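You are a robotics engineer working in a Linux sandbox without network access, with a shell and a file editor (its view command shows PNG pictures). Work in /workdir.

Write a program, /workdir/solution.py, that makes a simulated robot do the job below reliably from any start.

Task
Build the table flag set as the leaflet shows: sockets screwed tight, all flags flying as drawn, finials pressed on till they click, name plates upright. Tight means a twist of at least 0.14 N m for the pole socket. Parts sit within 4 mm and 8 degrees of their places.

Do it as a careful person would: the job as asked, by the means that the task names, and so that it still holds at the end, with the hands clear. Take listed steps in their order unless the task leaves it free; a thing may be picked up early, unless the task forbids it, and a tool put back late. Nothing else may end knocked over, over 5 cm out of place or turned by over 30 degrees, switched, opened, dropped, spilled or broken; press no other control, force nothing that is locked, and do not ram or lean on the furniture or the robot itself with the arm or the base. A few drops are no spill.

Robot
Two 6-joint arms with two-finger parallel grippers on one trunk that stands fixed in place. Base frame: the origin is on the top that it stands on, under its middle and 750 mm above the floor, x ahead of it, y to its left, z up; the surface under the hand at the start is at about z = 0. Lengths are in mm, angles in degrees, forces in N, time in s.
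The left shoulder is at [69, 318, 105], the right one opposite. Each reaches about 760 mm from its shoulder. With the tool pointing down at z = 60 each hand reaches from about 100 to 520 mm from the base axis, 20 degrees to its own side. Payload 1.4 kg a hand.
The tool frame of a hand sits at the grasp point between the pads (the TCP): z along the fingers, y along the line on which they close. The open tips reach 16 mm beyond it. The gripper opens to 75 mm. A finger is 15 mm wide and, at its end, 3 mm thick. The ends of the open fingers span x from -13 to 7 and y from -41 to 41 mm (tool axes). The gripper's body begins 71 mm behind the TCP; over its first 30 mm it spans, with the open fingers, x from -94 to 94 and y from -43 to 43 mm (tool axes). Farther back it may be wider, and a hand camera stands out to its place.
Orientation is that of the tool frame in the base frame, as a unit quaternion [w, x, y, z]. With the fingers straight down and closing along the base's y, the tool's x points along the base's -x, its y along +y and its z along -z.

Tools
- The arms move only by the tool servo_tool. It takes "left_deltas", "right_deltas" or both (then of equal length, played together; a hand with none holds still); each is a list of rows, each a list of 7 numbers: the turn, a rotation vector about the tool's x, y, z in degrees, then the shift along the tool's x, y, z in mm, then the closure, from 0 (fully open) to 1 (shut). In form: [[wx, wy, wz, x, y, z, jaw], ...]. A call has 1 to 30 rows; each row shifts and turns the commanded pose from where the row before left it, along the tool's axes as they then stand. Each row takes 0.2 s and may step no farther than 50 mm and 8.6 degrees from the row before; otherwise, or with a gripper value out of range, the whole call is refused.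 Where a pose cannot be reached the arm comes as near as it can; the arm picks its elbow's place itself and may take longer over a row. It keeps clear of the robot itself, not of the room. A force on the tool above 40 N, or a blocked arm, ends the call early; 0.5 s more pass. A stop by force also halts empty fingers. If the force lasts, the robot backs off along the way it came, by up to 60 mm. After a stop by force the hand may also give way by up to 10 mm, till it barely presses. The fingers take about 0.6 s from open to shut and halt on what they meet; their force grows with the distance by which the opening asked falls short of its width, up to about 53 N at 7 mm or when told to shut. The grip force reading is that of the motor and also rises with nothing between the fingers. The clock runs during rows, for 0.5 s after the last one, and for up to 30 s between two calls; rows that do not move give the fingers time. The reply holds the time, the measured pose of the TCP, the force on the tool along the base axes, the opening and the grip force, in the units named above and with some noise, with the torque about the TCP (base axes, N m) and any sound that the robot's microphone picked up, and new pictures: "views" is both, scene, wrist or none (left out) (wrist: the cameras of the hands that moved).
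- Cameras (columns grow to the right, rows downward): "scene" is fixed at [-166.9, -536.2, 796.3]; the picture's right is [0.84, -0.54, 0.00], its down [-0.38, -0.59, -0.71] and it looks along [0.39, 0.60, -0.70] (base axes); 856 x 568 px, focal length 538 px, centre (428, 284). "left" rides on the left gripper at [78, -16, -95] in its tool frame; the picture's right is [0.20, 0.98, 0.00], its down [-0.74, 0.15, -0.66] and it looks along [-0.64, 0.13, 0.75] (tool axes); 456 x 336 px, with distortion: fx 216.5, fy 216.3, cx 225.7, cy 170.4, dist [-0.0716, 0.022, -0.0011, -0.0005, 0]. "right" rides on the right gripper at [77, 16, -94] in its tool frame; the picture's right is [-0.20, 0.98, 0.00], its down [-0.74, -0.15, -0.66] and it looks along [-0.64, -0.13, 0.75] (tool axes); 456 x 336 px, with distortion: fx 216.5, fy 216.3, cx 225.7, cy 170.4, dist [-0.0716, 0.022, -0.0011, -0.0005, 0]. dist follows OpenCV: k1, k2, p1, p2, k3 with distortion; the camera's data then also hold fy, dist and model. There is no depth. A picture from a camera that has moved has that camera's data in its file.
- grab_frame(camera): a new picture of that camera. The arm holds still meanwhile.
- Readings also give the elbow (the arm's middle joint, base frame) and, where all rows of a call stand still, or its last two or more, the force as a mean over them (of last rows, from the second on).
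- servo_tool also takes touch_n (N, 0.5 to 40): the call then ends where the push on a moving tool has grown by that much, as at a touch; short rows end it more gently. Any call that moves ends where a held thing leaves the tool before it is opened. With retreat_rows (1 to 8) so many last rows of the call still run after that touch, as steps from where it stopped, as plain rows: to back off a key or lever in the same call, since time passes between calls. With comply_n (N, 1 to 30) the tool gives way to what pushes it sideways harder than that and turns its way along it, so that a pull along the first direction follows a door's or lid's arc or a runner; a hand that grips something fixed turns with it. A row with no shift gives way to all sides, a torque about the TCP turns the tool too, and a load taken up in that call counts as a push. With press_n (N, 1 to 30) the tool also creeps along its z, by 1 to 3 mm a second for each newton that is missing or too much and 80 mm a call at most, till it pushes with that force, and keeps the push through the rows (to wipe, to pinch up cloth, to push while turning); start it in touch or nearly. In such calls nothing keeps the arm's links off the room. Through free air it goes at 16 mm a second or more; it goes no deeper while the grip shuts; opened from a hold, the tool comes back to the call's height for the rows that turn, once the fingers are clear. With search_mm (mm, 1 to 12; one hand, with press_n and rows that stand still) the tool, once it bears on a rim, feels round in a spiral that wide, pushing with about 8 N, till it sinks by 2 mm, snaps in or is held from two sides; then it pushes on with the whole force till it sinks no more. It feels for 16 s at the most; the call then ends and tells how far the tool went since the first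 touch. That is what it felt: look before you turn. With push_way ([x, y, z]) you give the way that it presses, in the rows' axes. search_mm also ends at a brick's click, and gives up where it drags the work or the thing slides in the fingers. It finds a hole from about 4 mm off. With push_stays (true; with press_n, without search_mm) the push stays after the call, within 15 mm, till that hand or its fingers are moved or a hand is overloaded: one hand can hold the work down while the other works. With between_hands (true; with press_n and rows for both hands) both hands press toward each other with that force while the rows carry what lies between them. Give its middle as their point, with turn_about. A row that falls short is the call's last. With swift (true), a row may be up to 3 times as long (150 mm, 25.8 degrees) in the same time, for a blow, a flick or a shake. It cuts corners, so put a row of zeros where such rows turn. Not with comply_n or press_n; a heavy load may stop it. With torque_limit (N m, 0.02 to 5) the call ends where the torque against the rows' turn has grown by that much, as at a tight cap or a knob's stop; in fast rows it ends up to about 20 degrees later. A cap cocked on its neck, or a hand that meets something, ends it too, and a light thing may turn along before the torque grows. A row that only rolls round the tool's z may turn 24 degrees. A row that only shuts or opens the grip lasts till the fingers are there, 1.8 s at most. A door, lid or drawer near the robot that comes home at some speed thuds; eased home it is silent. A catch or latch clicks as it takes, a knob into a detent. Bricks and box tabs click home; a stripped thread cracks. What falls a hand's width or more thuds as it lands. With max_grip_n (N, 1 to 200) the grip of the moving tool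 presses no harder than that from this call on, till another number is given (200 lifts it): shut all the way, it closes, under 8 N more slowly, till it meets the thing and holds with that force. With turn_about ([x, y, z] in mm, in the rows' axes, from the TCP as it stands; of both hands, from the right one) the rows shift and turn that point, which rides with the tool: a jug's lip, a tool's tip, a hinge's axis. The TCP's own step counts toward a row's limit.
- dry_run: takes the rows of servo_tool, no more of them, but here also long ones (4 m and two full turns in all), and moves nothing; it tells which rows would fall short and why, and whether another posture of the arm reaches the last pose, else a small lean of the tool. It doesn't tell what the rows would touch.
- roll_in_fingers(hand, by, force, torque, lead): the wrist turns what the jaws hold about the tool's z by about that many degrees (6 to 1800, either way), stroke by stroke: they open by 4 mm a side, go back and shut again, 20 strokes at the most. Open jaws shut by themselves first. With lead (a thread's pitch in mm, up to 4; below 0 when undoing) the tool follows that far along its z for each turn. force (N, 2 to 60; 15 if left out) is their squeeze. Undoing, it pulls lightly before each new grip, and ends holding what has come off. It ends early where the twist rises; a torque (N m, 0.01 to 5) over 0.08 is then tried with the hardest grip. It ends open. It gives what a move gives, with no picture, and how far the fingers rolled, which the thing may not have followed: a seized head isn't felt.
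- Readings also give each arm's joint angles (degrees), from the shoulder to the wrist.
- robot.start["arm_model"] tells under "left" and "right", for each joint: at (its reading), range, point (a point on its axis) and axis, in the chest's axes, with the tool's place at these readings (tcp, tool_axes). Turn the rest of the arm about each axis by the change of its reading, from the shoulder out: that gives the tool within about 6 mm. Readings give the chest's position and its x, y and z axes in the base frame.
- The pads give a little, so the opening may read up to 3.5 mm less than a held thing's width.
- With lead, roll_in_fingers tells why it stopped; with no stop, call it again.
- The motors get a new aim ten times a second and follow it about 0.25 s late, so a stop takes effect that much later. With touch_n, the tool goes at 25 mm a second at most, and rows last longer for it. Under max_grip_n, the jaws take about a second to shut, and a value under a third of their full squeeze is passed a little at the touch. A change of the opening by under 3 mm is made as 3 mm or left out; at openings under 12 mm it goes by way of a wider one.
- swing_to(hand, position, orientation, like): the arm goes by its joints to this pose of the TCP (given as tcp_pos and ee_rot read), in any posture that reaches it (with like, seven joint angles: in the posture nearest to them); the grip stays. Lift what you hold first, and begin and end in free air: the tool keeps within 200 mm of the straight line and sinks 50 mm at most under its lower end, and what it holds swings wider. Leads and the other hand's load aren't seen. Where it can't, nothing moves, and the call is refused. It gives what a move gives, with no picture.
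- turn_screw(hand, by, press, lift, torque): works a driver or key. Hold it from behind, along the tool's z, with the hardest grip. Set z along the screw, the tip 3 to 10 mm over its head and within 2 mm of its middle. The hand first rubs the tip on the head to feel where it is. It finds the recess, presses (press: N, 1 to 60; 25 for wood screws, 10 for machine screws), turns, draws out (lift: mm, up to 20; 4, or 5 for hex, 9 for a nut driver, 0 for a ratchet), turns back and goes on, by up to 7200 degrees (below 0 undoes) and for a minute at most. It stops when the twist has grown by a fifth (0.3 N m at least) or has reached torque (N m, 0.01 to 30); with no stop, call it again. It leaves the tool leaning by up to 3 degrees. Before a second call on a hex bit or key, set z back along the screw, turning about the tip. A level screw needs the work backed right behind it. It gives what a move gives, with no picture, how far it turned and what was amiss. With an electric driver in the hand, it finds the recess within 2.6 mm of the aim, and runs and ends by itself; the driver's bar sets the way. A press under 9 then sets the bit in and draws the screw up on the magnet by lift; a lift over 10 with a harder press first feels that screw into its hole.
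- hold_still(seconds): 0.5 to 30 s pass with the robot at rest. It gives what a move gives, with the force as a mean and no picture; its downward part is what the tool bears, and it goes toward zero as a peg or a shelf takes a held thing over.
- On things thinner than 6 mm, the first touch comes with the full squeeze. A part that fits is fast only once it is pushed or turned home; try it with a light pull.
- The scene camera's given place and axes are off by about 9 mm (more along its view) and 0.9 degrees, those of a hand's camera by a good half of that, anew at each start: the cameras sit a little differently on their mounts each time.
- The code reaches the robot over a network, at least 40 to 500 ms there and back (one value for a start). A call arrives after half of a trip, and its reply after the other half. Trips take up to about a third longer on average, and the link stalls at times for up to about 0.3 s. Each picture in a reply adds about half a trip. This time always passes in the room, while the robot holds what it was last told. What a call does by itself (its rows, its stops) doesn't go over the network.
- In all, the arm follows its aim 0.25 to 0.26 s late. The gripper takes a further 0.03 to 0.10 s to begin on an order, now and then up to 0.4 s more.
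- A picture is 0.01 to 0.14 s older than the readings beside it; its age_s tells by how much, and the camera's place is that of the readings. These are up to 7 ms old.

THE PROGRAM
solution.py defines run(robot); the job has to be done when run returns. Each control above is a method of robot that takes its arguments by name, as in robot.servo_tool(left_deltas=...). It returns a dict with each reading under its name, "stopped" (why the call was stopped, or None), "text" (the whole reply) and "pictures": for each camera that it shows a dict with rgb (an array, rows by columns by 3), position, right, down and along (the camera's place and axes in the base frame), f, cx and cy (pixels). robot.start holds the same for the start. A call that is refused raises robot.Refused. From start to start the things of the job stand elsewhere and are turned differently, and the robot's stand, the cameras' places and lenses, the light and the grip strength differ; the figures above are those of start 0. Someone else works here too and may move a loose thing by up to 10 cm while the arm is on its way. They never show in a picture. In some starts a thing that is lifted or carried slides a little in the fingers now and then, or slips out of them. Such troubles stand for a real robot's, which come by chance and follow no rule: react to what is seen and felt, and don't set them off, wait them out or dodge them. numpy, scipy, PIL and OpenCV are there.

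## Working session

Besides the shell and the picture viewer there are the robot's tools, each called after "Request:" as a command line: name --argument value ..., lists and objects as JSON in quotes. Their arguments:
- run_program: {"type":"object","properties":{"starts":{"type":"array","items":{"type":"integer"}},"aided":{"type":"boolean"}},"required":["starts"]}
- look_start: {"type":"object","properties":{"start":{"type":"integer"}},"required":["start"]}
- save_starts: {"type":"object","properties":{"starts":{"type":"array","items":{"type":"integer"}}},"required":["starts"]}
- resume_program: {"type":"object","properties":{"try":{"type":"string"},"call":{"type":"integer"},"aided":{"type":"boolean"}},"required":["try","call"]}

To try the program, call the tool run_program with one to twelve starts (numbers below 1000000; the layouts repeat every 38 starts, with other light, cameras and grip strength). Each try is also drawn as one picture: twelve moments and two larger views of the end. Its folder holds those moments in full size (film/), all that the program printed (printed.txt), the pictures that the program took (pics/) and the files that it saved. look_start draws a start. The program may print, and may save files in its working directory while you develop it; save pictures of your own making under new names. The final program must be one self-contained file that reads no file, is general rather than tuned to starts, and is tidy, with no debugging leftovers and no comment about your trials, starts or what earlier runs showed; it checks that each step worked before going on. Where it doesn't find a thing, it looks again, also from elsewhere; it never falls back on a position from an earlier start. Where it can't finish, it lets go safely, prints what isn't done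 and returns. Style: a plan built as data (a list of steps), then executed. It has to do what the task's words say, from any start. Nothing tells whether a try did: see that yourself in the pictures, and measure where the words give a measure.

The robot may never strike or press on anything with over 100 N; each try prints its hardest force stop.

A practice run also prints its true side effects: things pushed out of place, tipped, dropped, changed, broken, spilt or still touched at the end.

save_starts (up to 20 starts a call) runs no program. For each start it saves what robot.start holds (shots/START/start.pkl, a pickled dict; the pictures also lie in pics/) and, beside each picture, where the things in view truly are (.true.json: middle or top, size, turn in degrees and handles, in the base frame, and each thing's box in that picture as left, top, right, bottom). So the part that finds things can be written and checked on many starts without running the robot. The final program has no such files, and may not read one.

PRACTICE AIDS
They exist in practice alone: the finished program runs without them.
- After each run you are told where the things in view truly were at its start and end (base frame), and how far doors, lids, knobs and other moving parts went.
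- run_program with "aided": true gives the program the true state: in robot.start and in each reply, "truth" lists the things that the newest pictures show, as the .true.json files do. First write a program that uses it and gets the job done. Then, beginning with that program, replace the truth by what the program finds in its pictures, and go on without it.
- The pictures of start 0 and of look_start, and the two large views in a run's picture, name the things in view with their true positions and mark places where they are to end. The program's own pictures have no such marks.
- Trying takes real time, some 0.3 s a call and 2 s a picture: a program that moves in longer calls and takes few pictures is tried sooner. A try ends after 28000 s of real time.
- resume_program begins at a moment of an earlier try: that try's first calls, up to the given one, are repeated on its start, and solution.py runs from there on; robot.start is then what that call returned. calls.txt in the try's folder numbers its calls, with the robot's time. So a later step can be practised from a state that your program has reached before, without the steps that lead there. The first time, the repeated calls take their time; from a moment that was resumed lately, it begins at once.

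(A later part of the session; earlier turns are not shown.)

```bash
cd /workdir; python - <<'E'
s=open('src/b_shapes.py').read()
s=s[:s.index('def ball_row')]
s+='''@dataclass(eq=False)
class Thing:
    name: str
    solids: list
    pose: np.ndarray

    def pieces(self):
        return [(solid, self.pose) for solid in self.solids]

    def bounds(self):
        corners = carry(self.pose, np.concatenate([solid.corners for solid in self.solids]))
        return corners.min(0), corners.max(0)

    def middle(self):
        return np.mean(self.bounds(), 0)

    def balls(self):
        return np.concatenate([solid.balls() for solid in self.solids])

    def distance(self, points):
        local = carry(inverse(self.pose), points)
        return np.min([solid.distance(local) for solid in self.solids], 0)


# ---------------------------------------------------------------- the robot's own shape

OPENING, TIP = 75.0, 15.7
# A finger's cross-sections in tool axes: z, front x, back x, thickness.
FINGER = np.array([(TIP, 5.8, -5.6, 2.7), (-11.5, 6, -28.5, 7.4), (-38, 6, -47, 18.5), (-50, 6, -90, 23), (-62, 6, -92, 23)])
FINGER_PIECES = {side: [Solid([(x, side * y, z) for z, front, back, thick in FINGER[k:k + 2] for x in (front, back) for y in (0, thick)], "grip")
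                        for k in range(4)] for side in (1, -1)}
PALM = box((-94, 13), (-45, 45), (-105, -52))


def finger_balls():
    balls = []
    for z, count in ((14.3, 4), (10, 4), (5, 4), (0, 4), (-6, 5), (-13, 5), (-21, 4), (-30, 4), (-40, 4), (-54, 6)):
        front, back, thick = (np.interp(-z, -FINGER[:, 0], FINGER[:, k]) for k in (1, 2, 3))
        balls += [(x, thick / 2, z, thick / 2) for x in np.linspace(front - thick / 2, back + thick / 2, count)]
    return np.array(balls)


FINGER_BALLS = finger_balls()
HAND_BALLS = np.array([(x, y, -73, 14) for x in (-82, -56, -30, -4) for y in (-31, -10, 10, 31)]
                      + [(-83, y, -100, 14) for y in (-25, 0, 25)] + [(-44, 0, z, 32) for z in (-100, -130, -165)]
                      + [(x, 0, -122 + (x + 15) / 8, 13) for x in (-5, 15, 35, 55, 70)])
LINK_BALLS = (np.array([(0, 0, -75, 50), (5, 0, -35, 46), (20, 0, 0, 48)]),
              np.array([(0, 0, z, 38) for z in (50, 95, 140, 185, 225)] + [(0, 0, 264, 48)]),
              np.array([(-35, 0, 35, 42)] + [(-60, 0, z, 33) for z in (75, 115, 155, 195)] + [(-60, 0, 245, 38)]),
              np.array([(0, 0, 74, 34), (-58, 0, 74, 40), (-45, 0, 35, 30)]))


def moved_balls(T, balls):
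    centres = carry(T, balls[:, :3])
    return np.concatenate([centres, np.broadcast_to(balls[:, 3:], centres.shape[:-1] + (1,))], -1)


def gripper_balls(side, width):
    fingers = FINGER_BALLS + (0, width / 2, 0, 0)
    return np.concatenate([fingers, fingers * (1, -1, 1, 1), HAND_BALLS, [(88, -18 * side, -107, 24)]])


def gripper_pieces(tool, width):
    return [(PALM, tool)] + [(piece, tool @ shift(y=side * width / 2)) for side in (1, -1) for piece in FINGER_PIECES[side]]
'''
open('src/b_shapes.py','w').write(s)
E
cat > src/e_calibration.py <<'E'


# ---------------------------------------------------------------- calibration

class Build:
    """How one arm and its camera truly stand, given what its motors read.

    The values are joint zero errors, bending under weight, gear play, and small errors of the arm's foot and camera."""
    USUAL = np.array([0] * 6 + [0, 0.07, 0.14, 0.2, 1.1, 0] + [0.14, 0.06, 0.02, 0.03, 0.04, 0.02] + [0] * 12, float)
    SPREAD = np.array([1, 1, 1, 3, 2, 2] + [0.01, 0.04, 0.08, 0.15, 0.4, 0.3] + [0.04] * 6
                      + [0.7, 0.7, 0.7, 0.15, 0.15, 0.01] + [0.5, 0.1, 0.5, 0.25, 0.25, 0.25])

    def __init__(self, side, mount, values=USUAL):
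        self.side, self.mount, self.values = side, mount, values
        self.zero, self.bending, self.play, foot, camera = np.split(values, 5)
        self.root = shift(60, 300 * side) @ twist(foot)
        self.camera = shift(z=TIP) @ twist(camera) @ shift(z=-TIP) @ mount

    def true_joints(self, read, way, weight=None):
        return read + self.zero + self.bending * (weight_torques(read) if weight is None else weight) - self.play * way

    def read_joints(self, true, way):
        return true - self.zero - self.bending * weight_torques(true - self.zero) + self.play * way


def match_features(views):
    """Features seen in three views or more: for each sighting its view, its feature and its ray."""
    sift, features = cv2.SIFT_create(900, contrastThreshold=0.02, enable_precise_upscale=True), []
    for view in views:
        points, codes = sift.detectAndCompute(cv2.cvtColor(view.rgb, cv2.COLOR_RGB2GRAY), view.open_area(5).astype(np.uint8))
        codes = np.ones((0, 128), np.float32) if codes is None else np.sqrt(codes / codes.sum(1, keepdims=True))
        features.append((to_rays(np.array([p.pt for p in points]).reshape(-1, 2))[:, :2], codes))
    firsts = np.cumsum([0] + [len(rays) for rays, _ in features])
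    pairs = [np.zeros((0, 2), int)]
    for i, j in itertools.combinations(range(len(views)), 2):
        (rays_i, codes_i), (rays_j, codes_j) = features[i], features[j]
        if min(len(rays_i), len(rays_j)) < 20:
            continue
        gaps = np.sqrt(np.maximum(2 - 2 * codes_i @ codes_j.T, 0))
        nearest, two = gaps.argmin(1), np.partition(gaps, 1, axis=1)
        mine = np.flatnonzero((two[:, 0] < 0.75 * two[:, 1]) & (gaps.argmin(0)[nearest] == np.arange(len(nearest))))
        if len(mine) >= 15:
            _, agree = cv2.findEssentialMat(rays_i[mine], rays_j[nearest[mine]], np.eye(3), cv2.RANSAC, 0.995, 0.9 / FOCAL, 300)
            if agree is not None and agree.sum() >= 13:
                pairs.append(np.column_stack([firsts[i] + mine, firsts[j] + nearest[mine]])[agree[:, 0] > 0])
    pairs = np.concatenate(pairs)
    graph = sparse.coo_matrix((np.ones(len(pairs)), pairs.T), (firsts[-1], firsts[-1]))
    feature = csgraph.connected_components(graph, directed=False)[1]
    view = np.repeat(np.arange(len(views)), np.diff(firsts))
    sightings = np.bincount(feature)
    distinct = np.bincount(np.unique(np.column_stack([feature, view]), axis=0)[:, 0])
    good = ((sightings >= 3) & (sightings == distinct))[feature]
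    return view[good], np.unique(feature[good], return_inverse=True)[1], np.concatenate([rays for rays, _ in features])[good]


def sum_by(index, values):
    out = np.zeros((index.max() + 1,) + values.shape[1:])
    np.add.at(out, index, values)
    return out


def cross_rays(cameras, feature, rays):
    """The point nearest to all rays of each feature."""
    ways = unit(np.einsum("nij,nj->ni", cameras[:, :3, :3], np.column_stack([rays, np.ones(len(rays))])))
    across = np.eye(3) - ways[:, :, None] * ways[:, None]
    points = np.linalg.solve(sum_by(feature, across) + 1e-9 * np.eye(3), sum_by(feature, across @ cameras[:, :3, 3:]))[..., 0]
    first = np.unique(feature, return_index=True)[1]
    depth = ((points - cameras[first, :3, 3]) * ways[first]).sum(1)
    return np.where(((depth < 100) | (depth > 3000))[:, None], cameras[first, :3, 3] + 1000 * ways[first], points)


def adjust_bundle(cameras_of, spread, view, feature, rays):
    """The values (about 0, give or take spread) with which the cameras agree best on the features.

    Also gives the features' places and how far (pixels) each sighting misses."""
    values = np.zeros(len(spread))
    points = cross_rays(cameras_of(values)[view], feature, rays)
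    shape = (6 * len(cameras_of(values)), 3 * len(points))
    cells = [a.ravel() for a in np.broadcast_arrays(6 * view[:, None, None] + np.arange(6)[:, None], 3 * feature[:, None, None] + np.arange(3))]
    for scale in (25, 20, 15, 10, 8, 5, 5, 3, 3, 2, 2, 1.5, 1, 1, 1, 0.8, 0.8):
        cameras = cameras_of(values)
        effect = np.stack([offset(cameras_of(values + 1e-3 * step), cameras).ravel() for step in np.diag(spread)], 1) / (1e-3 * spread)
        reach, axes = points[feature] - cameras[view, :3, 3], cameras[view, :3, :3]
        local = np.einsum("nij,ni->nj", axes, reach)
        depth = np.maximum(local[:, 2:], 30)
        miss = (local[:, :2] / depth - rays) * FOCAL
        weight = ((local[:, 2] > 30) / np.hypot(scale, length(miss)))[:, None, None]
        by_point = np.concatenate([np.broadcast_to(np.eye(2), (len(view), 2, 2)), -(local[:, :2] / depth)[..., None]], 2)
        by_point = by_point * weight * FOCAL / depth[..., None] @ np.swapaxes(axes, 1, 2)
        by_camera = np.concatenate([-by_point, np.radians(np.cross(by_point, reach[:, None]))], 2)
        point_t, camera_t, error = np.swapaxes(by_point, 1, 2), np.swapaxes(by_camera, 1, 2), miss[..., None] * weight
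        damping = np.eye(3) / (0.3 * length(points - (300, 0, 200)) + 50)[:, None, None] ** 2
        point_give = np.linalg.inv(sum_by(feature, point_t @ by_point) + damping)
        point_pull = sum_by(feature, point_t @ error)
        own, own_pull = np.zeros((len(cameras), 6, 6)), np.zeros((len(cameras), 6, 1))
        np.add.at(own, view, camera_t @ by_camera)
        np.add.at(own_pull, view, camera_t @ error)
        tie = camera_t @ by_point
        ties, eased = (sparse.csr_matrix((block.ravel(), cells), shape) for block in (tie, tie @ point_give[feature]))
        stiffness = sparse.block_diag(list(own)).toarray() - (eased @ ties.T).toarray()
        pull = own_pull.ravel() - eased @ point_pull.ravel()
        step = -np.linalg.solve(effect.T @ stiffness @ effect + np.diag(spread ** -2.0), effect.T @ pull + values / spread ** 2)
        values = values + step
        points = points - (point_give @ (point_pull + (ties.T @ (effect @ step)).reshape(-1, 3, 1)))[..., 0]
    return values, points, length(miss)


def find_mount(side, views):
    """The camera's pose on the gripper, from where the open fingers show in pictures taken with them."""
    stated = twist((77.7, -16.1, -94.7, -34.35, -27.96, 74.7) if side > 0 else (77.7, 16.1, -94.7, -29.48, -36.21, 96.83))
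    view = copy.copy(views[0])
    view.rgb = np.median([v.rgb for v in views], 0).astype(np.uint8)
    view.camera, view.covers = stated, [(box((-70, 12), (-70, 70), (-50, -36)), np.eye(4))]
    fingers = [Solid(piece.corners + (0, way * OPENING / 2, 0), "grip") for way in (1, -1) for piece in FINGER_PIECES[way][:2]]
    fits = [fit_outline(fingers, pose(position=stated[:3, :3] @ (0, down, along)), [view], (6, 4, 7, 0.2, 0.2, 0.2),
                        reaches=(10, 6, 3, 2, 2), prior=np.eye(4), sway=0.01) for along in (-14, -7, 0, 7, 14) for down in (-4, 0, 4)]
    return inverse(max(fits, key=lambda fit: fit.support).pose) @ stated


def fit_builds(builds, views):
    """Builds for both arms that make the views agree, and the points of the room that were matched."""
    view, feature, rays = match_features(views)
    if len(view) < 300:
        raise Trouble("too few features are seen to calibrate the arms")
    read, way = np.array([v.read for v in views]), np.array([v.way for v in views])
    weight, side = weight_torques(read), np.array([v.side for v in views])

    def builds_of(values):
        return [Build(b.side, b.mount, Build.USUAL + part) for b, part in zip(builds, np.split(values, len(builds)))]

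    def cameras_of(values):
        cameras = np.zeros((len(views), 4, 4))
        for b in builds_of(values):
            own = side == b.side
            cameras[own] = links(b.root, b.true_joints(read[own], way[own], weight[own]))[:, 6] @ b.camera
        return cameras

    values, points, miss = adjust_bundle(cameras_of, np.tile(Build.SPREAD, len(builds)), view, feature, rays)
    if np.median(miss) > 1.2:
        raise Trouble("the pictures don't agree on how the arms stand")
    return builds_of(values), points[np.bincount(feature, miss < 1.2) >= 3], float(np.median(miss))
E
cat > src/f_arm.py <<'E'


# ---------------------------------------------------------------- the arms

STIFFNESS = np.radians([80, 80, 80, 10, 10, 10])  # N m per degree
FRICTION = np.array([0.3, 0.55, 0.45, 0.5, 0.5, 0.4])  # degrees that a joint trails its aim
ROW_MM, ROW_DEGREES = 48.0, 8.3


def eased(count):
    """Shares of a way, from its first step to its end, that begin and end gently."""
    steps = np.minimum(1, np.minimum(np.arange(count) + 0.8, np.arange(count)[::-1] * 0.8 + 0.3) / 2.2)
    return np.cumsum(steps) / steps.sum()


class Arm:
    """One arm. It is told true poses; it turns them into what the motors must read, and leads their friction."""

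    def __init__(self, robot, name):
        self.robot, self.name, self.side = robot, name, SIDES[name]
        self.stated_root = shift(60, 300 * self.side)
        self.build = Build(self.side, np.eye(4))
        self.gains = np.ones(3)
        self.held, self.grasp = None, None
        self.opening = OPENING
        self.way = np.zeros(6)
        self.leads = np.array([-FRICTION, FRICTION])
        self.take_readings(robot.start)
        self.aim, self.aim_known = self.read.copy(), False

    def take_readings(self, reply):
        self.reply = reply
        angles, mirror = reply[f"{self.name}_joint angles"], -self.side
        read = np.array([mirror * angles[0], angles[1], angles[3], angles[4], mirror * (angles[5] - 90), mirror * angles[6]])
        frames = links(self.stated_root, read)
        rates = np.radians(1000 * np.array([joint_torques(frames, frames[6, :3, 3], way) for way in np.eye(3)]))
        miss = reply[f"{self.name}_tcp_pos"] - frames[6, :3, 3]
        self.read = read + rates.T @ np.linalg.solve(rates @ rates.T + 12 * np.eye(3), miss)
        self.width, self.force = reply[f"{self.name}_gripper_width"], np.array(reply[f"{self.name}_wrist_force"])

    @property
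    def joints(self):
        return self.build.true_joints(self.read, self.way)

    @property
    def tool(self):
        return self.frames(self.joints)[6]

    def frames(self, q):
        return links(self.build.root, q)

    def solve(self, tool):
        return solve_joints(self.build.root, tool)

    def leeway(self, q):
        """Degrees left to the nearest joint limit; far below 0 where there is no posture."""
        read = q - self.build.zero
        return np.nan_to_num(np.minimum(read - JOINT_LOW, JOINT_HIGH - read).min(-1), nan=-99)

    def rows(self, aims):
        """Servo rows that take the commanded pose through these joint aims."""
        rows, jaw = [], float(np.clip(1 - self.opening / OPENING, 0, 1))
        for aim in np.clip(aims, JOINT_LOW + 0.3, JOINT_HIGH - 0.3):
            for count in itertools.count(1):
                tools = links(self.stated_root, np.linspace(self.aim, aim, count + 1))[:, 6]
                steps = untwist(inverse(tools[:-1]) @ tools[1:])
                if length(steps[:, :3]).max() < ROW_MM and length(steps[:, 3:]).max() < ROW_DEGREES:
                    break
            rows += [[*map(float, step[3:]), *map(float, step[:3]), jaw] for step in steps]
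            self.aim = aim
        return rows

    def servo(self, aims, **options):
        rows = self.rows(aims)
        for first in range(0, len(rows), 30):
            self.take_readings(self.robot.servo_tool(**{f"{self.name}_deltas": rows[first:first + 30]}, **options))
            if self.reply["stopped"]:
                self.lose_aim()
                raise Trouble(f"the {self.name} arm was stopped: {self.reply['stopped']}")

    def lose_aim(self):
        self.aim, self.aim_known = self.read + self.leads.mean(0), False

    def renew_aim(self):
        """Sets the commanded pose afresh, so that it is known again. Only for use in free air."""
        aim = np.clip(self.read, JOINT_LOW + 1, JOINT_HIGH - 1)
        tool, mirror = links(self.stated_root, aim)[6], -self.side
        like = [mirror * aim[0], aim[1], 0, aim[2], aim[3], mirror * aim[4] + 90, mirror * aim[5]]
        self.take_readings(self.robot.swing_to(hand=self.name, position=tool[:3, 3].tolist(), like=[float(a) for a in like],
                                               orientation=np.roll(Rotation.from_matrix(tool[:3, :3]).as_quat(), 1).tolist()))
        self.aim, self.aim_known = aim, True

    def follow(self, path, free=True, extra=0.0):
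        """Moves through true joint angles, a row for each. In free air the arm learns how far its joints trail."""
        last, before, way, aims = self.joints, self.read, self.way, []
        going = np.zeros(6, bool)
        for q in path:
            stepping = np.abs(q - last) > 0.035
            way, last, going = np.where(stepping, np.sign(q - last), way), np.where(stepping, q, last), going | stepping
            aims.append(np.where(going, self.build.read_joints(q, way) + np.where(way > 0, self.leads[1], self.leads[0]), self.aim))
        self.servo(np.array(aims) + extra)
        moved = np.abs(self.read - before) > 0.1
        self.way = np.where(going & (moved | (len(path) > 3)), way, self.way)
        if free:
            surprise = np.where(going & moved, self.aim - self.read - np.where(way > 0, self.leads[1], self.leads[0]), 0)
            if np.abs(surprise).max() > 3:
                self.lose_aim()
            else:
                self.leads = self.leads + surprise * np.where([way < 0, way > 0], 0.7, 0.5)

    def travel(self, stops):
        """Moves in straight lines of the joints through the given postures."""
        path, last = [], self.joints
        for stop in stops:
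            tools = self.frames(np.linspace(last, stop, 8))[:, 6]
            steps = untwist(inverse(tools[:-1]) @ tools[1:])
            rows = max(7 * length(steps[:, :3]).max() / 44, 7 * length(steps[:, 3:]).max() / 7.6, np.abs(stop - last).max() / 7)
            path += list(last + (stop - last) * eased(int(rows) + 4)[:, None])
            last = stop
        self.follow(path)

    def line(self, start, goal, shares):
        path = self.solve(nudge(start, offset(goal, start) * np.asarray(shares)[:, None]))
        if self.leeway(path).min() < -1.5:
            raise Trouble(f"the {self.name} arm can't reach that far")
        return path

    def glide(self, goal, step=10.0, free=True):
        """Moves the tool in a straight line, by at most step mm a row."""
        way = offset(goal, self.tool)
        count = int(max(length(way[:3]), 2.5 * length(way[3:])) / step + 2.5)
        self.follow(self.line(self.tool, goal, eased(count)), free)

    def miss(self, goal):
        """How far the tool is from a pose, counting a turn as it shows 40 mm from the fingers."""
        way = offset(goal, self.tool)
        return float(np.hypot(length(way[:3]), np.radians(length(way[3:])) * 40))

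    def settle(self, goal, within=0.6, tries=4):
        for _ in range(tries):
            if self.miss(goal) < within:
                break
            self.follow(self.line(self.tool, goal, [1, 1]))

    def set_opening(self, opening, **options):
        self.opening = opening
        self.servo([self.aim] * 2, **options)

    def look(self):
        """A new picture from this hand, at rest."""
        self.servo([self.aim], views="wrist")
        pictures = self.reply.get("pictures") or {}
        if self.name not in pictures:
            pictures = self.robot.grab_frame(camera=self.name)["pictures"]
        view = View(pictures[self.name])
        view.side, view.read, view.way, view.width = self.side, self.read, self.way, self.width
        return self.place_view(view)

    def place_view(self, view):
        view.tool = self.frames(self.build.true_joints(view.read, view.way))[6]
        view.camera, view.covers, view.gains = view.tool @ self.build.camera, gripper_pieces(view.tool, view.width), np.float32(self.gains)
        return view

    def body(self, q):
        """The balls of the arm's links, without the gripper."""
        frames = self.frames(q)
        return np.concatenate([moved_balls(frames[..., k, :, :], balls) for k, balls in enumerate(LINK_BALLS)], -2)

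    def hand(self, width, load=True):
        """The balls of the gripper and of what it holds, in tool axes."""
        balls = gripper_balls(self.side, width)
        if load and self.held is not None:
            balls = np.concatenate([balls, moved_balls(inverse(self.grasp), self.held.balls())])
        return balls
E
cat > src/g_planning.py <<'E'


# ---------------------------------------------------------------- keeping clear

FAR = 30.0  # clearances beyond this all count the same
TRAVEL_MARGIN = 14.0
JOINT_WEIGHTS = np.array([1.3, 1.3, 1.1, 1, 1, 0.9])


def gap_to_things(balls, things):
    """For each set of balls (..., n, 4), the least gap to the table and the things."""
    flat = balls.reshape(-1, 4)
    gaps = np.minimum(flat[:, 2] - flat[:, 3], FAR)
    lows, highs = (flat[:, :3] - flat[:, 3:] - FAR).T.copy(), (flat[:, :3] + flat[:, 3:] + FAR).T.copy()
    low_all, high_all = lows.min(1), highs.max(1)
    for thing in things:
        low, high = thing.bounds()
        if (low < high_all).all() and (high > low_all).all():
            near = np.flatnonzero(np.all([(lows[k] < high[k]) & (highs[k] > low[k]) for k in range(3)], 0))
            if len(near):
                gaps[near] = np.minimum(gaps[near], thing.distance(flat[near, :3]) - flat[near, 3])
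    return gaps.reshape(balls.shape[:-1]).min(-1)


def gap_between(some, others):
    apart = length(some[..., :, None, :3] - others[..., None, :, :3]) - some[..., :, None, 3] - others[..., None, :, 3]
    return apart.min((-1, -2))


class Space:
    """The room that one arm has: things stand in it, and the other arm keeps still in the given posture."""

    def __init__(self, arm, things, other, other_joints, hand):
        self.arm, self.things, self.hand = arm, things, hand
        rough = other.hand(other.width)[2 * len(FINGER_BALLS) - 1:]
        self.other = np.concatenate([other.body(other_joints), moved_balls(other.frames(other_joints)[6], np.concatenate([rough, FINGER_HULL]))])

    def clearance(self, q):
        q = np.atleast_2d(q)
        if len(q) > 400:
            return np.concatenate([self.clearance(part) for part in np.array_split(q, len(q) // 300)])
        tool, body = self.arm.frames(q)[:, 6], self.arm.body(q)
        hand = moved_balls(tool, self.hand)
        gaps = gap_to_things(np.concatenate([hand, body[:, 4:]], 1), self.things)
        rough = np.concatenate([hand[:, 2 * len(FINGER_BALLS)::2], hand[:, 2 * len(FINGER_BALLS) + len(HAND_BALLS)][:, None],
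                                moved_balls(tool, FINGER_HULL)], 1)
        gaps = np.minimum(gaps, gap_between(rough, body[:, :12]) - 4)
        return np.minimum(gaps, gap_between(np.concatenate([rough, body[:, 6:]], 1), self.other) - 10)

    def route(self, start, goal):
        """Postures through which the arm gets from start to goal in straight lines of its joints, or None."""
        ends = np.array([start, goal])
        end_tools, end_gaps = self.arm.frames(ends)[:, 6], self.clearance(ends)

        def slack(q):
            tools = self.arm.frames(q)[:, 6]
            away = length(tools[:, None, :3, 3] - end_tools[:, :3, 3]) + 50 * length(tools[:, None, :3, Z] - end_tools[:, :3, Z])
            return self.clearance(q) - np.minimum(TRAVEL_MARGIN, (end_gaps - 1.5 + 0.12 * away).min(1))

        def open_way(a, b):
            return slack(np.linspace(a, b, int(np.abs(a - b).max() / 1.6) + 3)).min() >= 0

        if open_way(start, goal):
            return [goal]
        rng = np.random.default_rng(0)
        for count in (60, 220):
            rises = [nudge(tool, np.r_[back * -tool[:3, Z] + up * UP, 0, 0, 0]) for tool in end_tools
                     for back, up in ((0, 35), (0, 80), (0, 140), (40, 0), (90, 0), (40, 60), (90, 120))]
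            share = rng.choice([0, 1, 0.5, 0.25, 0.75], (count, 1))
            strewn = start + share * (goal - start) + rng.normal(size=(count, 6)) * rng.choice([6, 14, 28], (count, 1)) - (0, 12, 0, 6, 0, 0)
            stops = np.concatenate([np.nan_to_num(self.arm.solve(np.array(rises)), nan=999), strewn])
            stops = stops[length(stops) < 900]
            stops = np.clip(stops, JOINT_LOW + self.arm.build.zero + 3, JOINT_HIGH + self.arm.build.zero - 3)
            stops = np.concatenate([ends, stops[slack(stops) >= 1]])
            costs, checked = length((stops[:, None] - stops) * JOINT_WEIGHTS) + 25, set()
            costs[0, 1] = costs[1, 0] = 0
            for _ in range(count):
                previous = csgraph.dijkstra(costs, indices=0, return_predecessors=True)[1]
                if previous[1] < 0:
                    break
                chain = [1]
                while chain[-1]:
                    chain.append(previous[chain[-1]])
                for a, b in zip(chain, chain[1:]):
                    if (a, b) not in checked and not open_way(stops[a], stops[b]):
                        costs[a, b] = costs[b, a] = 0
                        break
                    checked.add((a, b))
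                else:
                    return list(stops[chain[-2::-1]])
        return None
E
python - <<'E'
s=open('/workdir/src/a_geometry.py').read()
s=s.replace('import itertools\n','import copy\nimport itertools\n').replace('from scipy.spatial import ConvexHull','from scipy.sparse import csgraph\nfrom scipy.spatial import ConvexHull')
open('/workdir/src/a_geometry.py','w').write(s)
s=open('/workdir/src/b_shapes.py').read()
s=s.replace('HAND_BALLS = np','FINGER_HULL = np.array([(-5, 0, 0, 22), (-25, 0, -35, 38)])\nHAND_BALLS = np')
open('/workdir/src/b_shapes.py','w').write(s)
s=open('/workdir/src/d_vision.py').read()
s=s.replace('''    def __init__(self, picture, camera, covers=(), gains=(1, 1, 1)):
        self.rgb, self.real = straighten(picture)
        self.camera, self.covers, self.gains = camera, list(covers), np.float32(gains)
''','''    def __init__(self, picture):
        self.rgb, self.real = straighten(picture)
        self.camera, self.covers, self.gains = np.eye(4), [], np.ones(3, np.float32)

    def paint(self, canvas, solid, T, value=1, corner=(0, 0)):
        """Fills the piece's shape in a canvas whose first pixel is the picture's pixel corner."""
        corners = carry(inverse(self.camera) @ T, solid.corners)
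        if corners[:, 2].max() > 25:
            flat = to_pixels(corners if corners[:, 2].min() >= 20 else clip_near(corners)) - corner
            cv2.fillConvexPoly(canvas, cv2.convexHull(np.round(flat * 8).astype(np.int32)), value, shift=3)

    def open_area(self, margin, blockers=()):
        """The pixels that show the room, at least margin from the robot and the blockers."""
        hidden = (~self.real).astype(np.uint8)
        for solid, T in self.covers + list(blockers):
            self.paint(hidden, solid, T)
        return cv2.dilate(hidden, np.ones((2 * margin + 1,) * 2, np.uint8)) == 0
''')
open('/workdir/src/d_vision.py','w').write(s)
E
cat > t_post.py <<'E'
# choose the survey postures
import build; build.build((),'S.py')
from S import *
import pickle
np.set_printoptions(precision=2,suppress=True,linewidth=170)
class Rb: start=pickle.load(open('shots/0/start.pkl','rb'))
L,R=Arm(Rb,'left'),Arm(Rb,'right')
mount=twist((77.7, -16.1, -94.7, -34.35, -27.96, 74.7)); L.build=Build(1,mount)
prior=[Thing('unknown',[box((100,600),(-900,900),(0,175)),Solid([(x,y,z) for y in (-500,600) for x,z in ((455,0),(540,330),(800,0),(800,330))]),
   Solid([(x+dx,y,z) for x,z in ((0,0),(0,80),(-330,620)) for dx in (-45,45) for y in (-45,45)])],np.eye(4))]
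PARK=np.array([30,-25,85,50,0,0.])
sp=Space(L,prior,R,PARK*[-1,1,1,1,1,1],L.hand(75)); print(sp.clearance(PARK),L.frames(PARK)[:,:3,3])
rng=np.random.default_rng(1); q=rng.uniform([-75,-45,25,-20,-65,-105],[75,50,150,82,65,105],(60000,6))
T=L.frames(q)[:,6]; C=T@mount; d=T[:,:3,:3]@unit(np.array([-.35,.1,.93]))
ok=(T[:,2,3]>205)&(T[:,2,3]<300)&(d[:,2]<-.35)&(d[:,0]>-.3)&(T[:,0,3]>90); q=q[ok]; q=q[sp.clearance(q)>=22]; print(len(q))
T=L.frames(q)[:,6]; C=T@mount
v=View(Rb.start['pictures']['left']); v.camera=mount; v.covers=gripper_pieces(np.eye(4),75); op=v.open_area(4)
cells=np.column_stack(grid(np.arange(110,520,40),np.arange(-80,660,40),[10])); leaf=np.array([(500+z*.35,y,z) for y in range(-100,400,50) for z in (40,120,200)])
def seen(P):
    l=carry(inverse(C),P); u=np.round(to_pixels(l)).astype(int); ins=(l[...,2]>50)&(u[...,0]>=0)&(u[...,0]<560)&(u[...,1]>=0)&(u[...,1]<412)
    return ins&op[np.clip(u[...,1],0,411),np.clip(u[...,0],0,559)],length(l)
s,dist=seen(cells); el=(C[:,None,2,3]-10)/dist; W=s*np.clip((350/dist)**2,0,1.2)*np.clip(el/.7,0,1); sl=seen(leaf)[0].mean(1)
b=L.build; way=np.sign(rng.normal(size=q.shape))
def cams(v): bb=Build(1,mount,v); return links(bb.root,bb.true_joints(q,way*0))[:,6]@bb.camera
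J=np.stack([offset(cams(Build.USUAL+1e-2*e),cams(Build.USUAL))/1e-2 for e in np.diag(Build.SPREAD)],2)/np.array([1,1,1,.15,.15,.15])[:,None]
G=np.concatenate([np.broadcast_to(np.eye(6)[:,:3],(len(q),6,3)),np.stack([np.c_[np.cross(e,C[:,:3,3])*np.pi/180,np.tile(e,(len(q),1))] for e in np.eye(3)],2)],2)*30/np.array([1,1,1,.15,.15,.15])[:,None]
J=np.concatenate([J,G],2)
feat=np.clip(sl*2+W.mean(1)*1.5,0,1)
def score(idx):
    cov=W[idx].sum(0); H=np.eye(36)+sum(feat[i]*J[i].T@J[i] for i in idx)
    return 60*np.mean(1-np.exp(-cov/1.3))+.5*np.linalg.slogdet(H)[1]
N=13; idx=list(rng.choice(len(q),N))
for it in range(40000):
    k=rng.integers(N); c=list(idx); c[k]=rng.integers(len(q))
    if it==0: cur=score(idx)
    sc=score(c)
    if sc>cur: idx,cur=c,sc
Q=q[idx].round(); best=None
for it in range(3000):
    o=list(rng.permutation(N))
    f=lambda o: np.abs(np.diff(np.r_[[PARK],Q[o],[PARK]],axis=0)).max(1).sum()
    if it==0 or it%100==0: co=o; cf=f(o)
    a,b_=sorted(rng.choice(N+1,2,replace=False)); o=co[:a]+co[a:b_][::-1]+co[b_:]
    if f(o)<=cf: co,cf=o,f(o)
    if best is None or cf<best[0]: best=(cf,co)
Q=Q[best[1]]; print(best[0],[tuple(int(a) for a in x) for x in Q]); print(L.frames(Q)[:,6,:3,3].round().T); print(sl[idx][best[1]])
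print((W[idx]>.25).sum(0).reshape(11,-1))
import time; t=time.time(); print([len(sp.route(a,b) or []) for a,b in zip([PARK,*Q],[*Q,PARK])],time.time()-t)
E
time python t_post.py
```

```text
[19.45] [[ 60.   300.   105.  ]
 [ 77.32 310.   105.  ]
 [-19.3  254.21 344.27]
 [138.47 345.3  518.73]
 [198.69 380.07 493.42]
 [198.69 380.07 493.42]
 [320.99 450.68 395.19]]
194
597.0 [(-24, -28, 117, 75, -52, 61), (-47, -36, 119, 39, -11, 81), (-32, -31, 102, 80, -4, 93), (42, -41, 109, 82, 9, 39), (42, -41, 109, 82, 9, 39), (39, -40, 104, 81, 13, 12), (5, -42, 107, 78, -2, -62), (5, -42, 107, 78, -2, -62), (-47, -34, 111, 76, -37, -99), (-28, -28, 109, 70, 19, -77), (-28, -28, 109, 70, 19, -77), (13, -27, 113, 77, 48, -82), (42, -44, 129, 72, 65, -101)]
[[269. 313. 270. 165. 165. 191. 231. 231. 251. 215. 215. 269. 265.]
 [376. 138. 234. 397. 397. 369. 282. 282. 191. 111. 111. 191. 258.]
 [256. 281. 262. 224. 224. 249. 254. 254. 233. 241. 241. 269. 283.]]
[0.13 0.4  0.6  0.43 0.43 0.47 0.33 0.33 0.5  0.43 0.43 0.6  0.83]
[[3 3 2 4 4 4 4 4 3 2 2 4 2 2 3 3 3 3 2]
 [4 4 5 4 4 4 4 3 3 5 4 5 5 5 5 3 4 4 3]
 [4 4 6 4 3 4 4 4 5 7 7 6 6 6 6 5 6 6 3]
 [4 6 6 6 3 3 3 5 4 4 5 6 6 6 7 7 7 4 3]
 [6 6 6 6 5 4 3 6 6 6 5 6 6 7 7 7 5 3 3]
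 [6 6 6 6 5 6 5 8 6 6 5 5 7 7 7 5 5 4 3]
 [6 6 6 6 6 6 7 8 8 7 6 6 6 7 7 6 6 6 5]
 [6 6 6 6 6 7 7 8 8 9 8 7 7 7 6 6 7 7 6]
 [6 6 6 6 6 7 7 8 8 9 7 7 7 7 7 6 7 7 4]
 [6 6 6 6 5 7 6 8 9 7 7 7 7 7 7 6 7 6 4]
 [6 6 6 4 5 6 7 7 8 7 7 5 7 8 7 7 7 1 1]]
[1, 1, 1, 1, 1, 1, 1, 1, 1, 2, 1, 1, 1, 1] 0.04960131645202637
real	0m3.442s
user	0m3.697s
sys	0m0.156s
```

```bash
cd /workdir; sed -i 's/box((100,600),(-900,900),(0,175))/box((215,600),(130,900),(0,175)),box((140,600),(-900,900),(0,120))/; s/(60000,6)/(400000,6)/; s/T\[:,2,3\]>205/T[:,2,3]>165/; s/^PARK=.*/PARK=np.array([30,-25,85,70,0,0.])/' t_post.py; sed -i 's/^T=L.frames(q)\[:,6\]; C=T@mount; d=/T=np.concatenate([L.frames(a)[:,6] for a in np.split(q,20)]); d=/' t_post.py; sed -i 's/(T\[:,0,3\]>90); q=q\[ok\]/(T[:,0,3]>90); q=q[ok][:14000]/; s/q=q\[sp.clearance(q)>=22\]/q=q[sp.clearance(q)>=24]; q=q[(L.frames(q)[:,6,2,3]>215)|(L.frames(q)[:,6,1,3]<-999)]/' t_post.py; time python t_post.py
```

```text
[30.] [[ 60.   300.   105.  ]
 [ 77.32 310.   105.  ]
 [-19.3  254.21 344.27]
 [138.47 345.3  518.73]
 [187.56 373.65 471.16]
 [187.56 373.65 471.16]
 [273.39 423.2  330.56]]
4358
852.0 [(-57, -21, 107, 74, -23, 103), (2, -12, 104, 81, -37, 80), (3, -20, 103, 78, -31, 87), (63, -22, 107, 71, -5, 91), (42, -41, 109, 82, 9, 39), (70, -16, 111, 72, 46, -97), (63, -41, 121, 78, 50, -103), (9, -11, 102, 80, 34, -104), (-66, 34, 34, 76, -41, -102), (-74, -24, 92, 82, -8, -99), (-56, -33, 105, 79, -2, -93), (-62, -3, 92, 60, -6, -100), (-50, 1, 121, -13, -29, -101)]
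[[ 282.  282.  280.  125.  165.  282.  263.  332.  339.  109.  146.  217.  410.]
 [ 150.  443.  435.  555.  397.  472.  356.  213. -138.   58.  105.  -50.  -51.]
 [ 234.  234.  258.  216.  224.  244.  272.  236.  292.  285.  249.  228.  220.]]
[0.23 0.03 0.07 0.   0.43 0.23 0.43 0.27 0.5  0.3  0.4  0.2  0.43]
[[ 2  3  3  5  5  5  4  4  5  5  4  4  5  4  4  4  3  1  1]
 [ 3  3  5  6  7  8  7  6  5  5  6  5  5  5  5  4  4  2  1]
 [ 4  5  6  6  6  7  5  5  5  5  6  6  5  4  4  5  5  3  2]
 [ 5  5  6  6  7  7  5  5  5  6  5  5  6  5  5  5  4  4  3]
 [ 4  6  6  6  6  6  4  6  5  5  4  3  3  5  5  5  5  4  3]
 [ 4  6  6  5  7  7  7  8  6  6  6  5  5  5  6  5  5  4  4]
 [ 6  7  7  7  9  7  9  9  7  7  6  5  5  5  5  5  4  5  6]
 [ 6  7  8  9  9 10  8  8  8  6  5  5  5  6  5  6  5  6  6]
 [ 7  7  7  9  8  9  9  8  7  7  5  5  5  5  6  6  6  6  6]
 [ 6  7  7  8  8  9  8  7  7  6  5  5  5  4  4  7  7  7  6]
 [ 5  7  7  7  7  7  7  7  5  6  5  4  5  5  5  6  7  5  5]]
[1, 1, 1, 1, 1, 2, 1, 1, 1, 1, 1, 1, 1, 1] 0.06823515892028809
real	0m5.370s
user	0m6.311s
sys	0m0.356s
```

```bash
cd /workdir; cat > src/h_parts.py <<'E'


# ---------------------------------------------------------------- the set's parts
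# A part's frame sits at the middle of its foot, z up. The base's x runs to the right as the leaflet shows it.

BASE_TOP, STUD_TOP, BOARD_TOP = 20.0, 30.0, 8.0
STUDS = ((-138, 17), (-35, 17), (70, 17))
SLOTS = ((-104, -30), (104, -30))
BASE = ([box((-165, 165), (-45, 45), (0, BASE_TOP), "mahogany")]
        + [lathe([(BASE_TOP, 3), (STUD_TOP, 3)], "steel", at) for at in STUDS]
        + [box((x - 50, x + 50), (y - 7, y + 7), (BASE_TOP, 30), "brass") for x, y in SLOTS])
SOCKET = [lathe([(0, 14), (14, 14)], "brass"), lathe([(14, 9), (38, 9)], "brass")]
FINIAL = [lathe([(0, 6.5), (11, 6.5)], "brass"), lathe([(9, 6), (12, 8.2), (15, 8.5), (18, 7.3), (28, 0.3)], "brass")]
POLE = [lathe([(0, 4), (158, 4)], "steel"), lathe([(72, 7), (76, 7)], "steel")]
E
cat > src/i_cell.py <<'E'


# ---------------------------------------------------------------- the work cell

# Joint angles of the left arm; the right arm takes them mirrored.
PARKED = (30, -25, 85, 70, 0, 0)
SURVEY = ((42, -41, 109, 82, 9, 39), (63, -22, 107, 71, -5, 91), (2, -12, 104, 81, -37, 80), (-57, -21, 107, 74, -23, 103),
          (-35, 22, 62, 62, 15, 35), (-35, -25, 105, 75, 0, -15), (-66, 34, 34, 76, -41, -102), (-50, 1, 121, -13, -29, -101),
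          (-62, -3, 92, 60, -6, -100), (-56, -33, 105, 79, -2, -93), (0, -35, 105, 80, 0, 0), (5, 5, 80, 66, -8, -30),
          (9, -11, 102, 80, 34, -104), (70, -16, 111, 72, 46, -97))
MAST = Thing("mast", [Solid([(x + dx, y, z) for x, z in ((0, 0), (0, 80), (-330, 620)) for dx in (-45, 45) for y in (-45, 45)])], np.eye(4))
FEET = [Thing("arm foot", [box((-40, 40), (-102, 102), (0, 20))], shift(60, 300 * side)) for side in SIDES.values()]
UNSEEN = Thing("room not yet seen", [box((215, 600), (130, 900), (0, 185)), box((140, 600), (-900, 900), (0, 120)),
                                     Solid([(x, y, z) for y in (-500, 600) for x, z in ((455, 0), (540, 330), (800, 0), (800, 330))])], np.eye(4))


def mirrored(posture, side):
    return np.array(posture, float) * (side, 1, 1, 1, side, side)


class Cell:
    """Both arms and what is known to stand around them."""

    def __init__(self, robot):
        self.robot = robot
        self.arms = [Arm(robot, name) for name in SIDES]
        self.things = [MAST, *FEET, UNSEEN]
        self.busy = None
        self.rng = np.random.default_rng(1)

    def other(self, arm):
        return self.arms[1 - self.arms.index(arm)]

    def space(self, arm, width=None, skip=(), load=True):
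        """The arm's room once the other arm is parked, unless that one is busy where it is."""
        other = self.other(arm)
        things = [thing for thing in self.things if thing not in skip and thing is not arm.held and thing is not other.held]
        posture = other.joints if other is self.busy else mirrored(PARKED, other.side)
        return Space(arm, things, other, posture, arm.hand(max(arm.width, arm.opening) if width is None else width, load))

    def park(self, arm):
        posture = mirrored(PARKED, arm.side)
        if np.abs(arm.joints - posture).max() > 7:
            other, space = self.other(arm), self.space(arm)
            self.take_route(arm, Space(arm, space.things, other, other.joints, space.hand), posture)

    def go(self, arm, posture, opening=None):
        """Takes an arm to a posture through free air; the fingers go to the opening on the way."""
        if self.other(arm) is not self.busy:
            self.park(self.other(arm))
        space = self.space(arm, None if opening is None else max(opening, arm.width))
        self.take_route(arm, space, posture, opening)

    def take_route(self, arm, space, posture, opening=None):
        stops = space.route(arm.joints, posture)
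        if stops is None:
            raise Trouble(f"the {arm.name} arm finds no free way")
        if not arm.aim_known and space.clearance(arm.joints)[0] > 8:
            arm.renew_aim()
        arm.opening = arm.opening if opening is None else opening
        arm.travel(stops)
        if not arm.aim_known and space.clearance(arm.joints)[0] > 8:
            arm.renew_aim()
            arm.travel([posture])

    def rise(self, arm):
        """Takes an arm straight up out of whatever stands round it, before anything has been seen."""
        start = arm.tool
        outward = np.cross(unit((start[:3, 3] - arm.build.root[:3, 3]) * (1, 1, 0)), UP)
        tools = np.array([nudge(start, np.r_[(z - start[2, 3]) * UP, outward * np.interp(z, (start[2, 3], 145, 250), (0, 3, 36))])
                          for z in np.linspace(start[2, 3], 250, 9)[1:]])
        path = arm.solve(tools)
        arm.opening = OPENING
        arm.follow(path[np.isfinite(path).all(1)], free=False)
        arm.renew_aim()

    def calibrate(self):
        """Looks round with both hands, finds how the arms truly stand, and gives the views and the matched points."""
        for arm in self.arms:
            self.rise(arm)
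        views = []
        for arm in self.arms:
            own = []
            for posture in SURVEY:
                self.go(arm, mirrored(posture, arm.side))
                own.append(arm.look())
            arm.build = Build(arm.side, find_mount(arm.side, own))
            for view in own:
                arm.place_view(view)
            views += own
        builds, points, miss = fit_builds([arm.build for arm in self.arms], views)
        print(f"arms calibrated on {len(points)} points, {miss:.2f} pixels off")
        for arm, build in zip(self.arms, builds):
            arm.build = build
            own = [arm.place_view(view) for view in views if view.side == arm.side]
            arm.gains = table_gains(own)
            for view in own:
                arm.place_view(view)
        return views, points

    def sight_lines(self, eyes, point, skip=()):
        """Which of the eyes have a free line of sight to the point."""
        free = np.ones(len(eyes), bool)
        for thing in self.things:
            if thing not in skip and thing is not UNSEEN:
                back = inverse(thing.pose)
                start = carry(back, [point])[0]
                for solid in thing.solids:
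                    if solid.distance(start) > 1:
                        free &= solid.entry(start, carry(back, eyes) - start) > 1
        return free

    def look_at(self, point, distance, arms=None, skip=(), apart_from=(), elevation=55):
        """A picture of a point from about that distance, from another side than the given views."""
        choices = []
        for arm in arms or [a for a in self.arms if a is not self.busy]:
            count = 1500
            swing = np.degrees(np.arctan2(*(point - arm.build.root[:3, 3])[1::-1]))
            pitch, tip, roll, out, across, farther = self.rng.uniform((95, -65, -110, -75, -25, 0.85), (205, 65, 110, -35, 25, 1.5), (count, 6)).T
            tools = turn(Z, swing) @ turn(Y, pitch) @ turn(X, tip) @ turn(Z, roll)
            eye = arm.build.camera[:3, 3]
            ways = unit(np.column_stack([out, across * 0.6, np.full(count, 45.0)]) + (45, 0, 0) - eye)
            rays = np.einsum("nij,nj->ni", tools[:, :3, :3], ways)
            eyes = point - rays * distance * farther[:, None]
            tools[:, :3, 3] = eyes - tools[:, :3, :3] @ eye
            postures = arm.solve(tools)
            costs = (np.abs(postures - arm.joints).max(1) / 60 + 3 * np.abs(farther - 1)
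                     + np.abs(np.degrees(np.arcsin(-rays[:, 2])) - elevation) / 25)
            for view in apart_from:
                costs += 4 * ramp(rays @ unit(point - view.camera[:3, 3]), 0.6, 1)
            good = np.flatnonzero((arm.leeway(postures) > 3) & self.sight_lines(eyes, point, skip))
            good = good[np.argsort(costs[good])][:250]
            if len(good):
                good = good[self.space(arm).clearance(postures[good]) > TRAVEL_MARGIN]
            choices += [(costs[k], arm, postures[k]) for k in good[:2]]
        for _, arm, posture in sorted(choices, key=lambda choice: choice[0]):
            try:
                self.go(arm, posture)
                return arm.look()
            except Trouble as trouble:
                print(trouble)
        raise Trouble("no camera gets to see the place")


def table_gains(views):
    """The factors that make the table top neutral grey in one camera's pictures."""
    spots = np.column_stack(grid(np.arange(110, 450, 12), np.arange(-600, 600, 12), [0]))
    colours = np.concatenate([sample(view.rgb, pixels[None])[0] for view in views
                              for pixels in [to_pixels(carry(inverse(view.camera), spots))]]).astype(float)
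    colours = colours[(colours.min(1) > 70) & (colours[:, 2] > 0.78 * colours[:, 0])]
    return 150 / np.median(colours, 0)
E
cat > dev.py <<'E'
# development helpers, appended to the program in practice runs only
import pickle,time,sys
np.set_printoptions(precision=2,suppress=True,linewidth=170)
class Logged:
    def __init__(s,robot): s.r=robot; s.start=robot.start; s.Refused=robot.Refused; s.log=[]; s.n=0; s.truth={}; s.see(robot.start)
    def see(s,r):
        tr=r.get('truth')
        if tr: s.last_truth=tr
    def __getattr__(s,name):
        if name.startswith('__'): raise AttributeError(name)
        def f(**k):
            r=getattr(s.r,name)(**k); s.n+=1; s.see(r)
            s.log.append((name,k,{a:b for a,b in r.items() if a!='pictures'})); return r
        return f
VIEWS=[]
_look=Arm.look
def _logged_look(self):
    v=_look(self); v.call=self.robot.n; v.clock=self.reply['clock']; VIEWS.append(v); return v
Arm.look=_logged_look
def pack_view(v):
    d={k:getattr(v,k) for k in ('side','read','way','width','camera','tool','gains','call','clock')}; d['png']=cv2.imencode('.png',v.rgb)[1]; return d
def dump(cell,name='log.pkl',**more):
    pickle.dump(dict(calls=cell.robot.log,views=[pack_view(v) for v in VIEWS],builds=[(a.build.side,a.build.mount,a.build.values) for a in cell.arms],**more),open(name,'wb'))
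def start_number():
    sys.path.insert(0,'/workdir'); import os,re
    return os.getcwd()
E
cat > x1.py <<'E'
def layout_of(robot):
    import json,glob
    T=robot.start['truth']; T=T if isinstance(T,list) else sum([v if isinstance(v,list) else v['things'] for v in T.values()],[])
    sys.path.insert(0,'/workdir'); from truth import things
    mine={(t['name'],tuple(t['centre'])) for t in T}
    s=max(range(38),key=lambda s:len(mine&{(t['name'],tuple(t['centre'])) for t in things(s)}))
    out=things(s); out+=[t for t in T if not any(u['name']==t['name'] and length(np.subtract(u['centre'],t['centre']))<4 for u in out)]
    return s,out
def run(robot):
    robot=Logged(robot); cell=Cell(robot); s,T=layout_of(robot); print('layout',s,start_number()); points=None; tests=[]
    try:
        t=time.process_time(); views,points=cell.calibrate(); print('cpu',time.process_time()-t,'clock',cell.arms[1].reply['clock'])
        for a in cell.arms: print(a.name,a.build.values,a.gains,a.leads)
        cell.things.remove(UNSEEN); cell.things.append(Thing('leaf',UNSEEN.solids[2:],np.eye(4)))
        cell.things.append(Thing('floor',[box((100,600),(-800,800),(0,45))],np.eye(4)))
        P=np.array([t['centre'] for t in T if t['name']=='flag pole'])
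        cell.things.append(Thing('tray',[box((130,600),(50,500),(0,150))],shift(0,P[:,1].min())))
        for p in P: cell.things.append(Thing('pole',[lathe([(0,12),(172,12)])],shift(p[0],p[1])))
        for t in T:
            if 'size' in t and t['size'][0]==98 and t['tilt']<30: cell.things.append(Thing('flag',[lathe([(0,55),(75,55)])],shift(*t['centre'][:2])))
        todo=[]
        by=lambda n:[np.array(t['centre']) for t in T if n in t['name']]
        for p in by('socket')[:2]+by('finial')[:2]: todo.append((p,165,55,2))
        todo.append((P[1]-[0,0,20],200,35,2)); b=by('base')[0]; todo.append((b,220,60,3))
        for p in by('table flag')+by('office'): todo.append((p,180,60,1))
        todo.append((by('plate')[0],180,45,2))
        for p,d,el,n in todo:
            got=[]
            for k in range(n):
                try: got.append(cell.look_at(p,d,apart_from=got,elevation=el,skip=[t for t in cell.things if t.name in('floor','flag')]))
                except Trouble as e: print(e); continue
                a=cell.arms[0 if got[-1].side>0 else 1]
                if k==0:
                    goal=a.tool@twist(np.r_[cell.rng.normal(size=2)*3,-cell.rng.uniform(5,30),0,0,0])
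                    try:
                        a.glide(goal); ms=[offset(a.tool,goal)[:3]]
                        for i in range(4): a.settle(goal,0.01,1); ms.append(offset(a.tool,goal)[:3])
                        tests.append(length(np.array(ms)))
                    except Trouble as e: print(e)
        print(np.array(tests)); print('clock',a.reply['clock'],'cpu',time.process_time())
        for a in cell.arms: print(a.leads)
    finally: dump(cell,points=points,truth=T)
E
python build.py dev.py x1.py && python -c "import solution"
```

```text
(no output)
```

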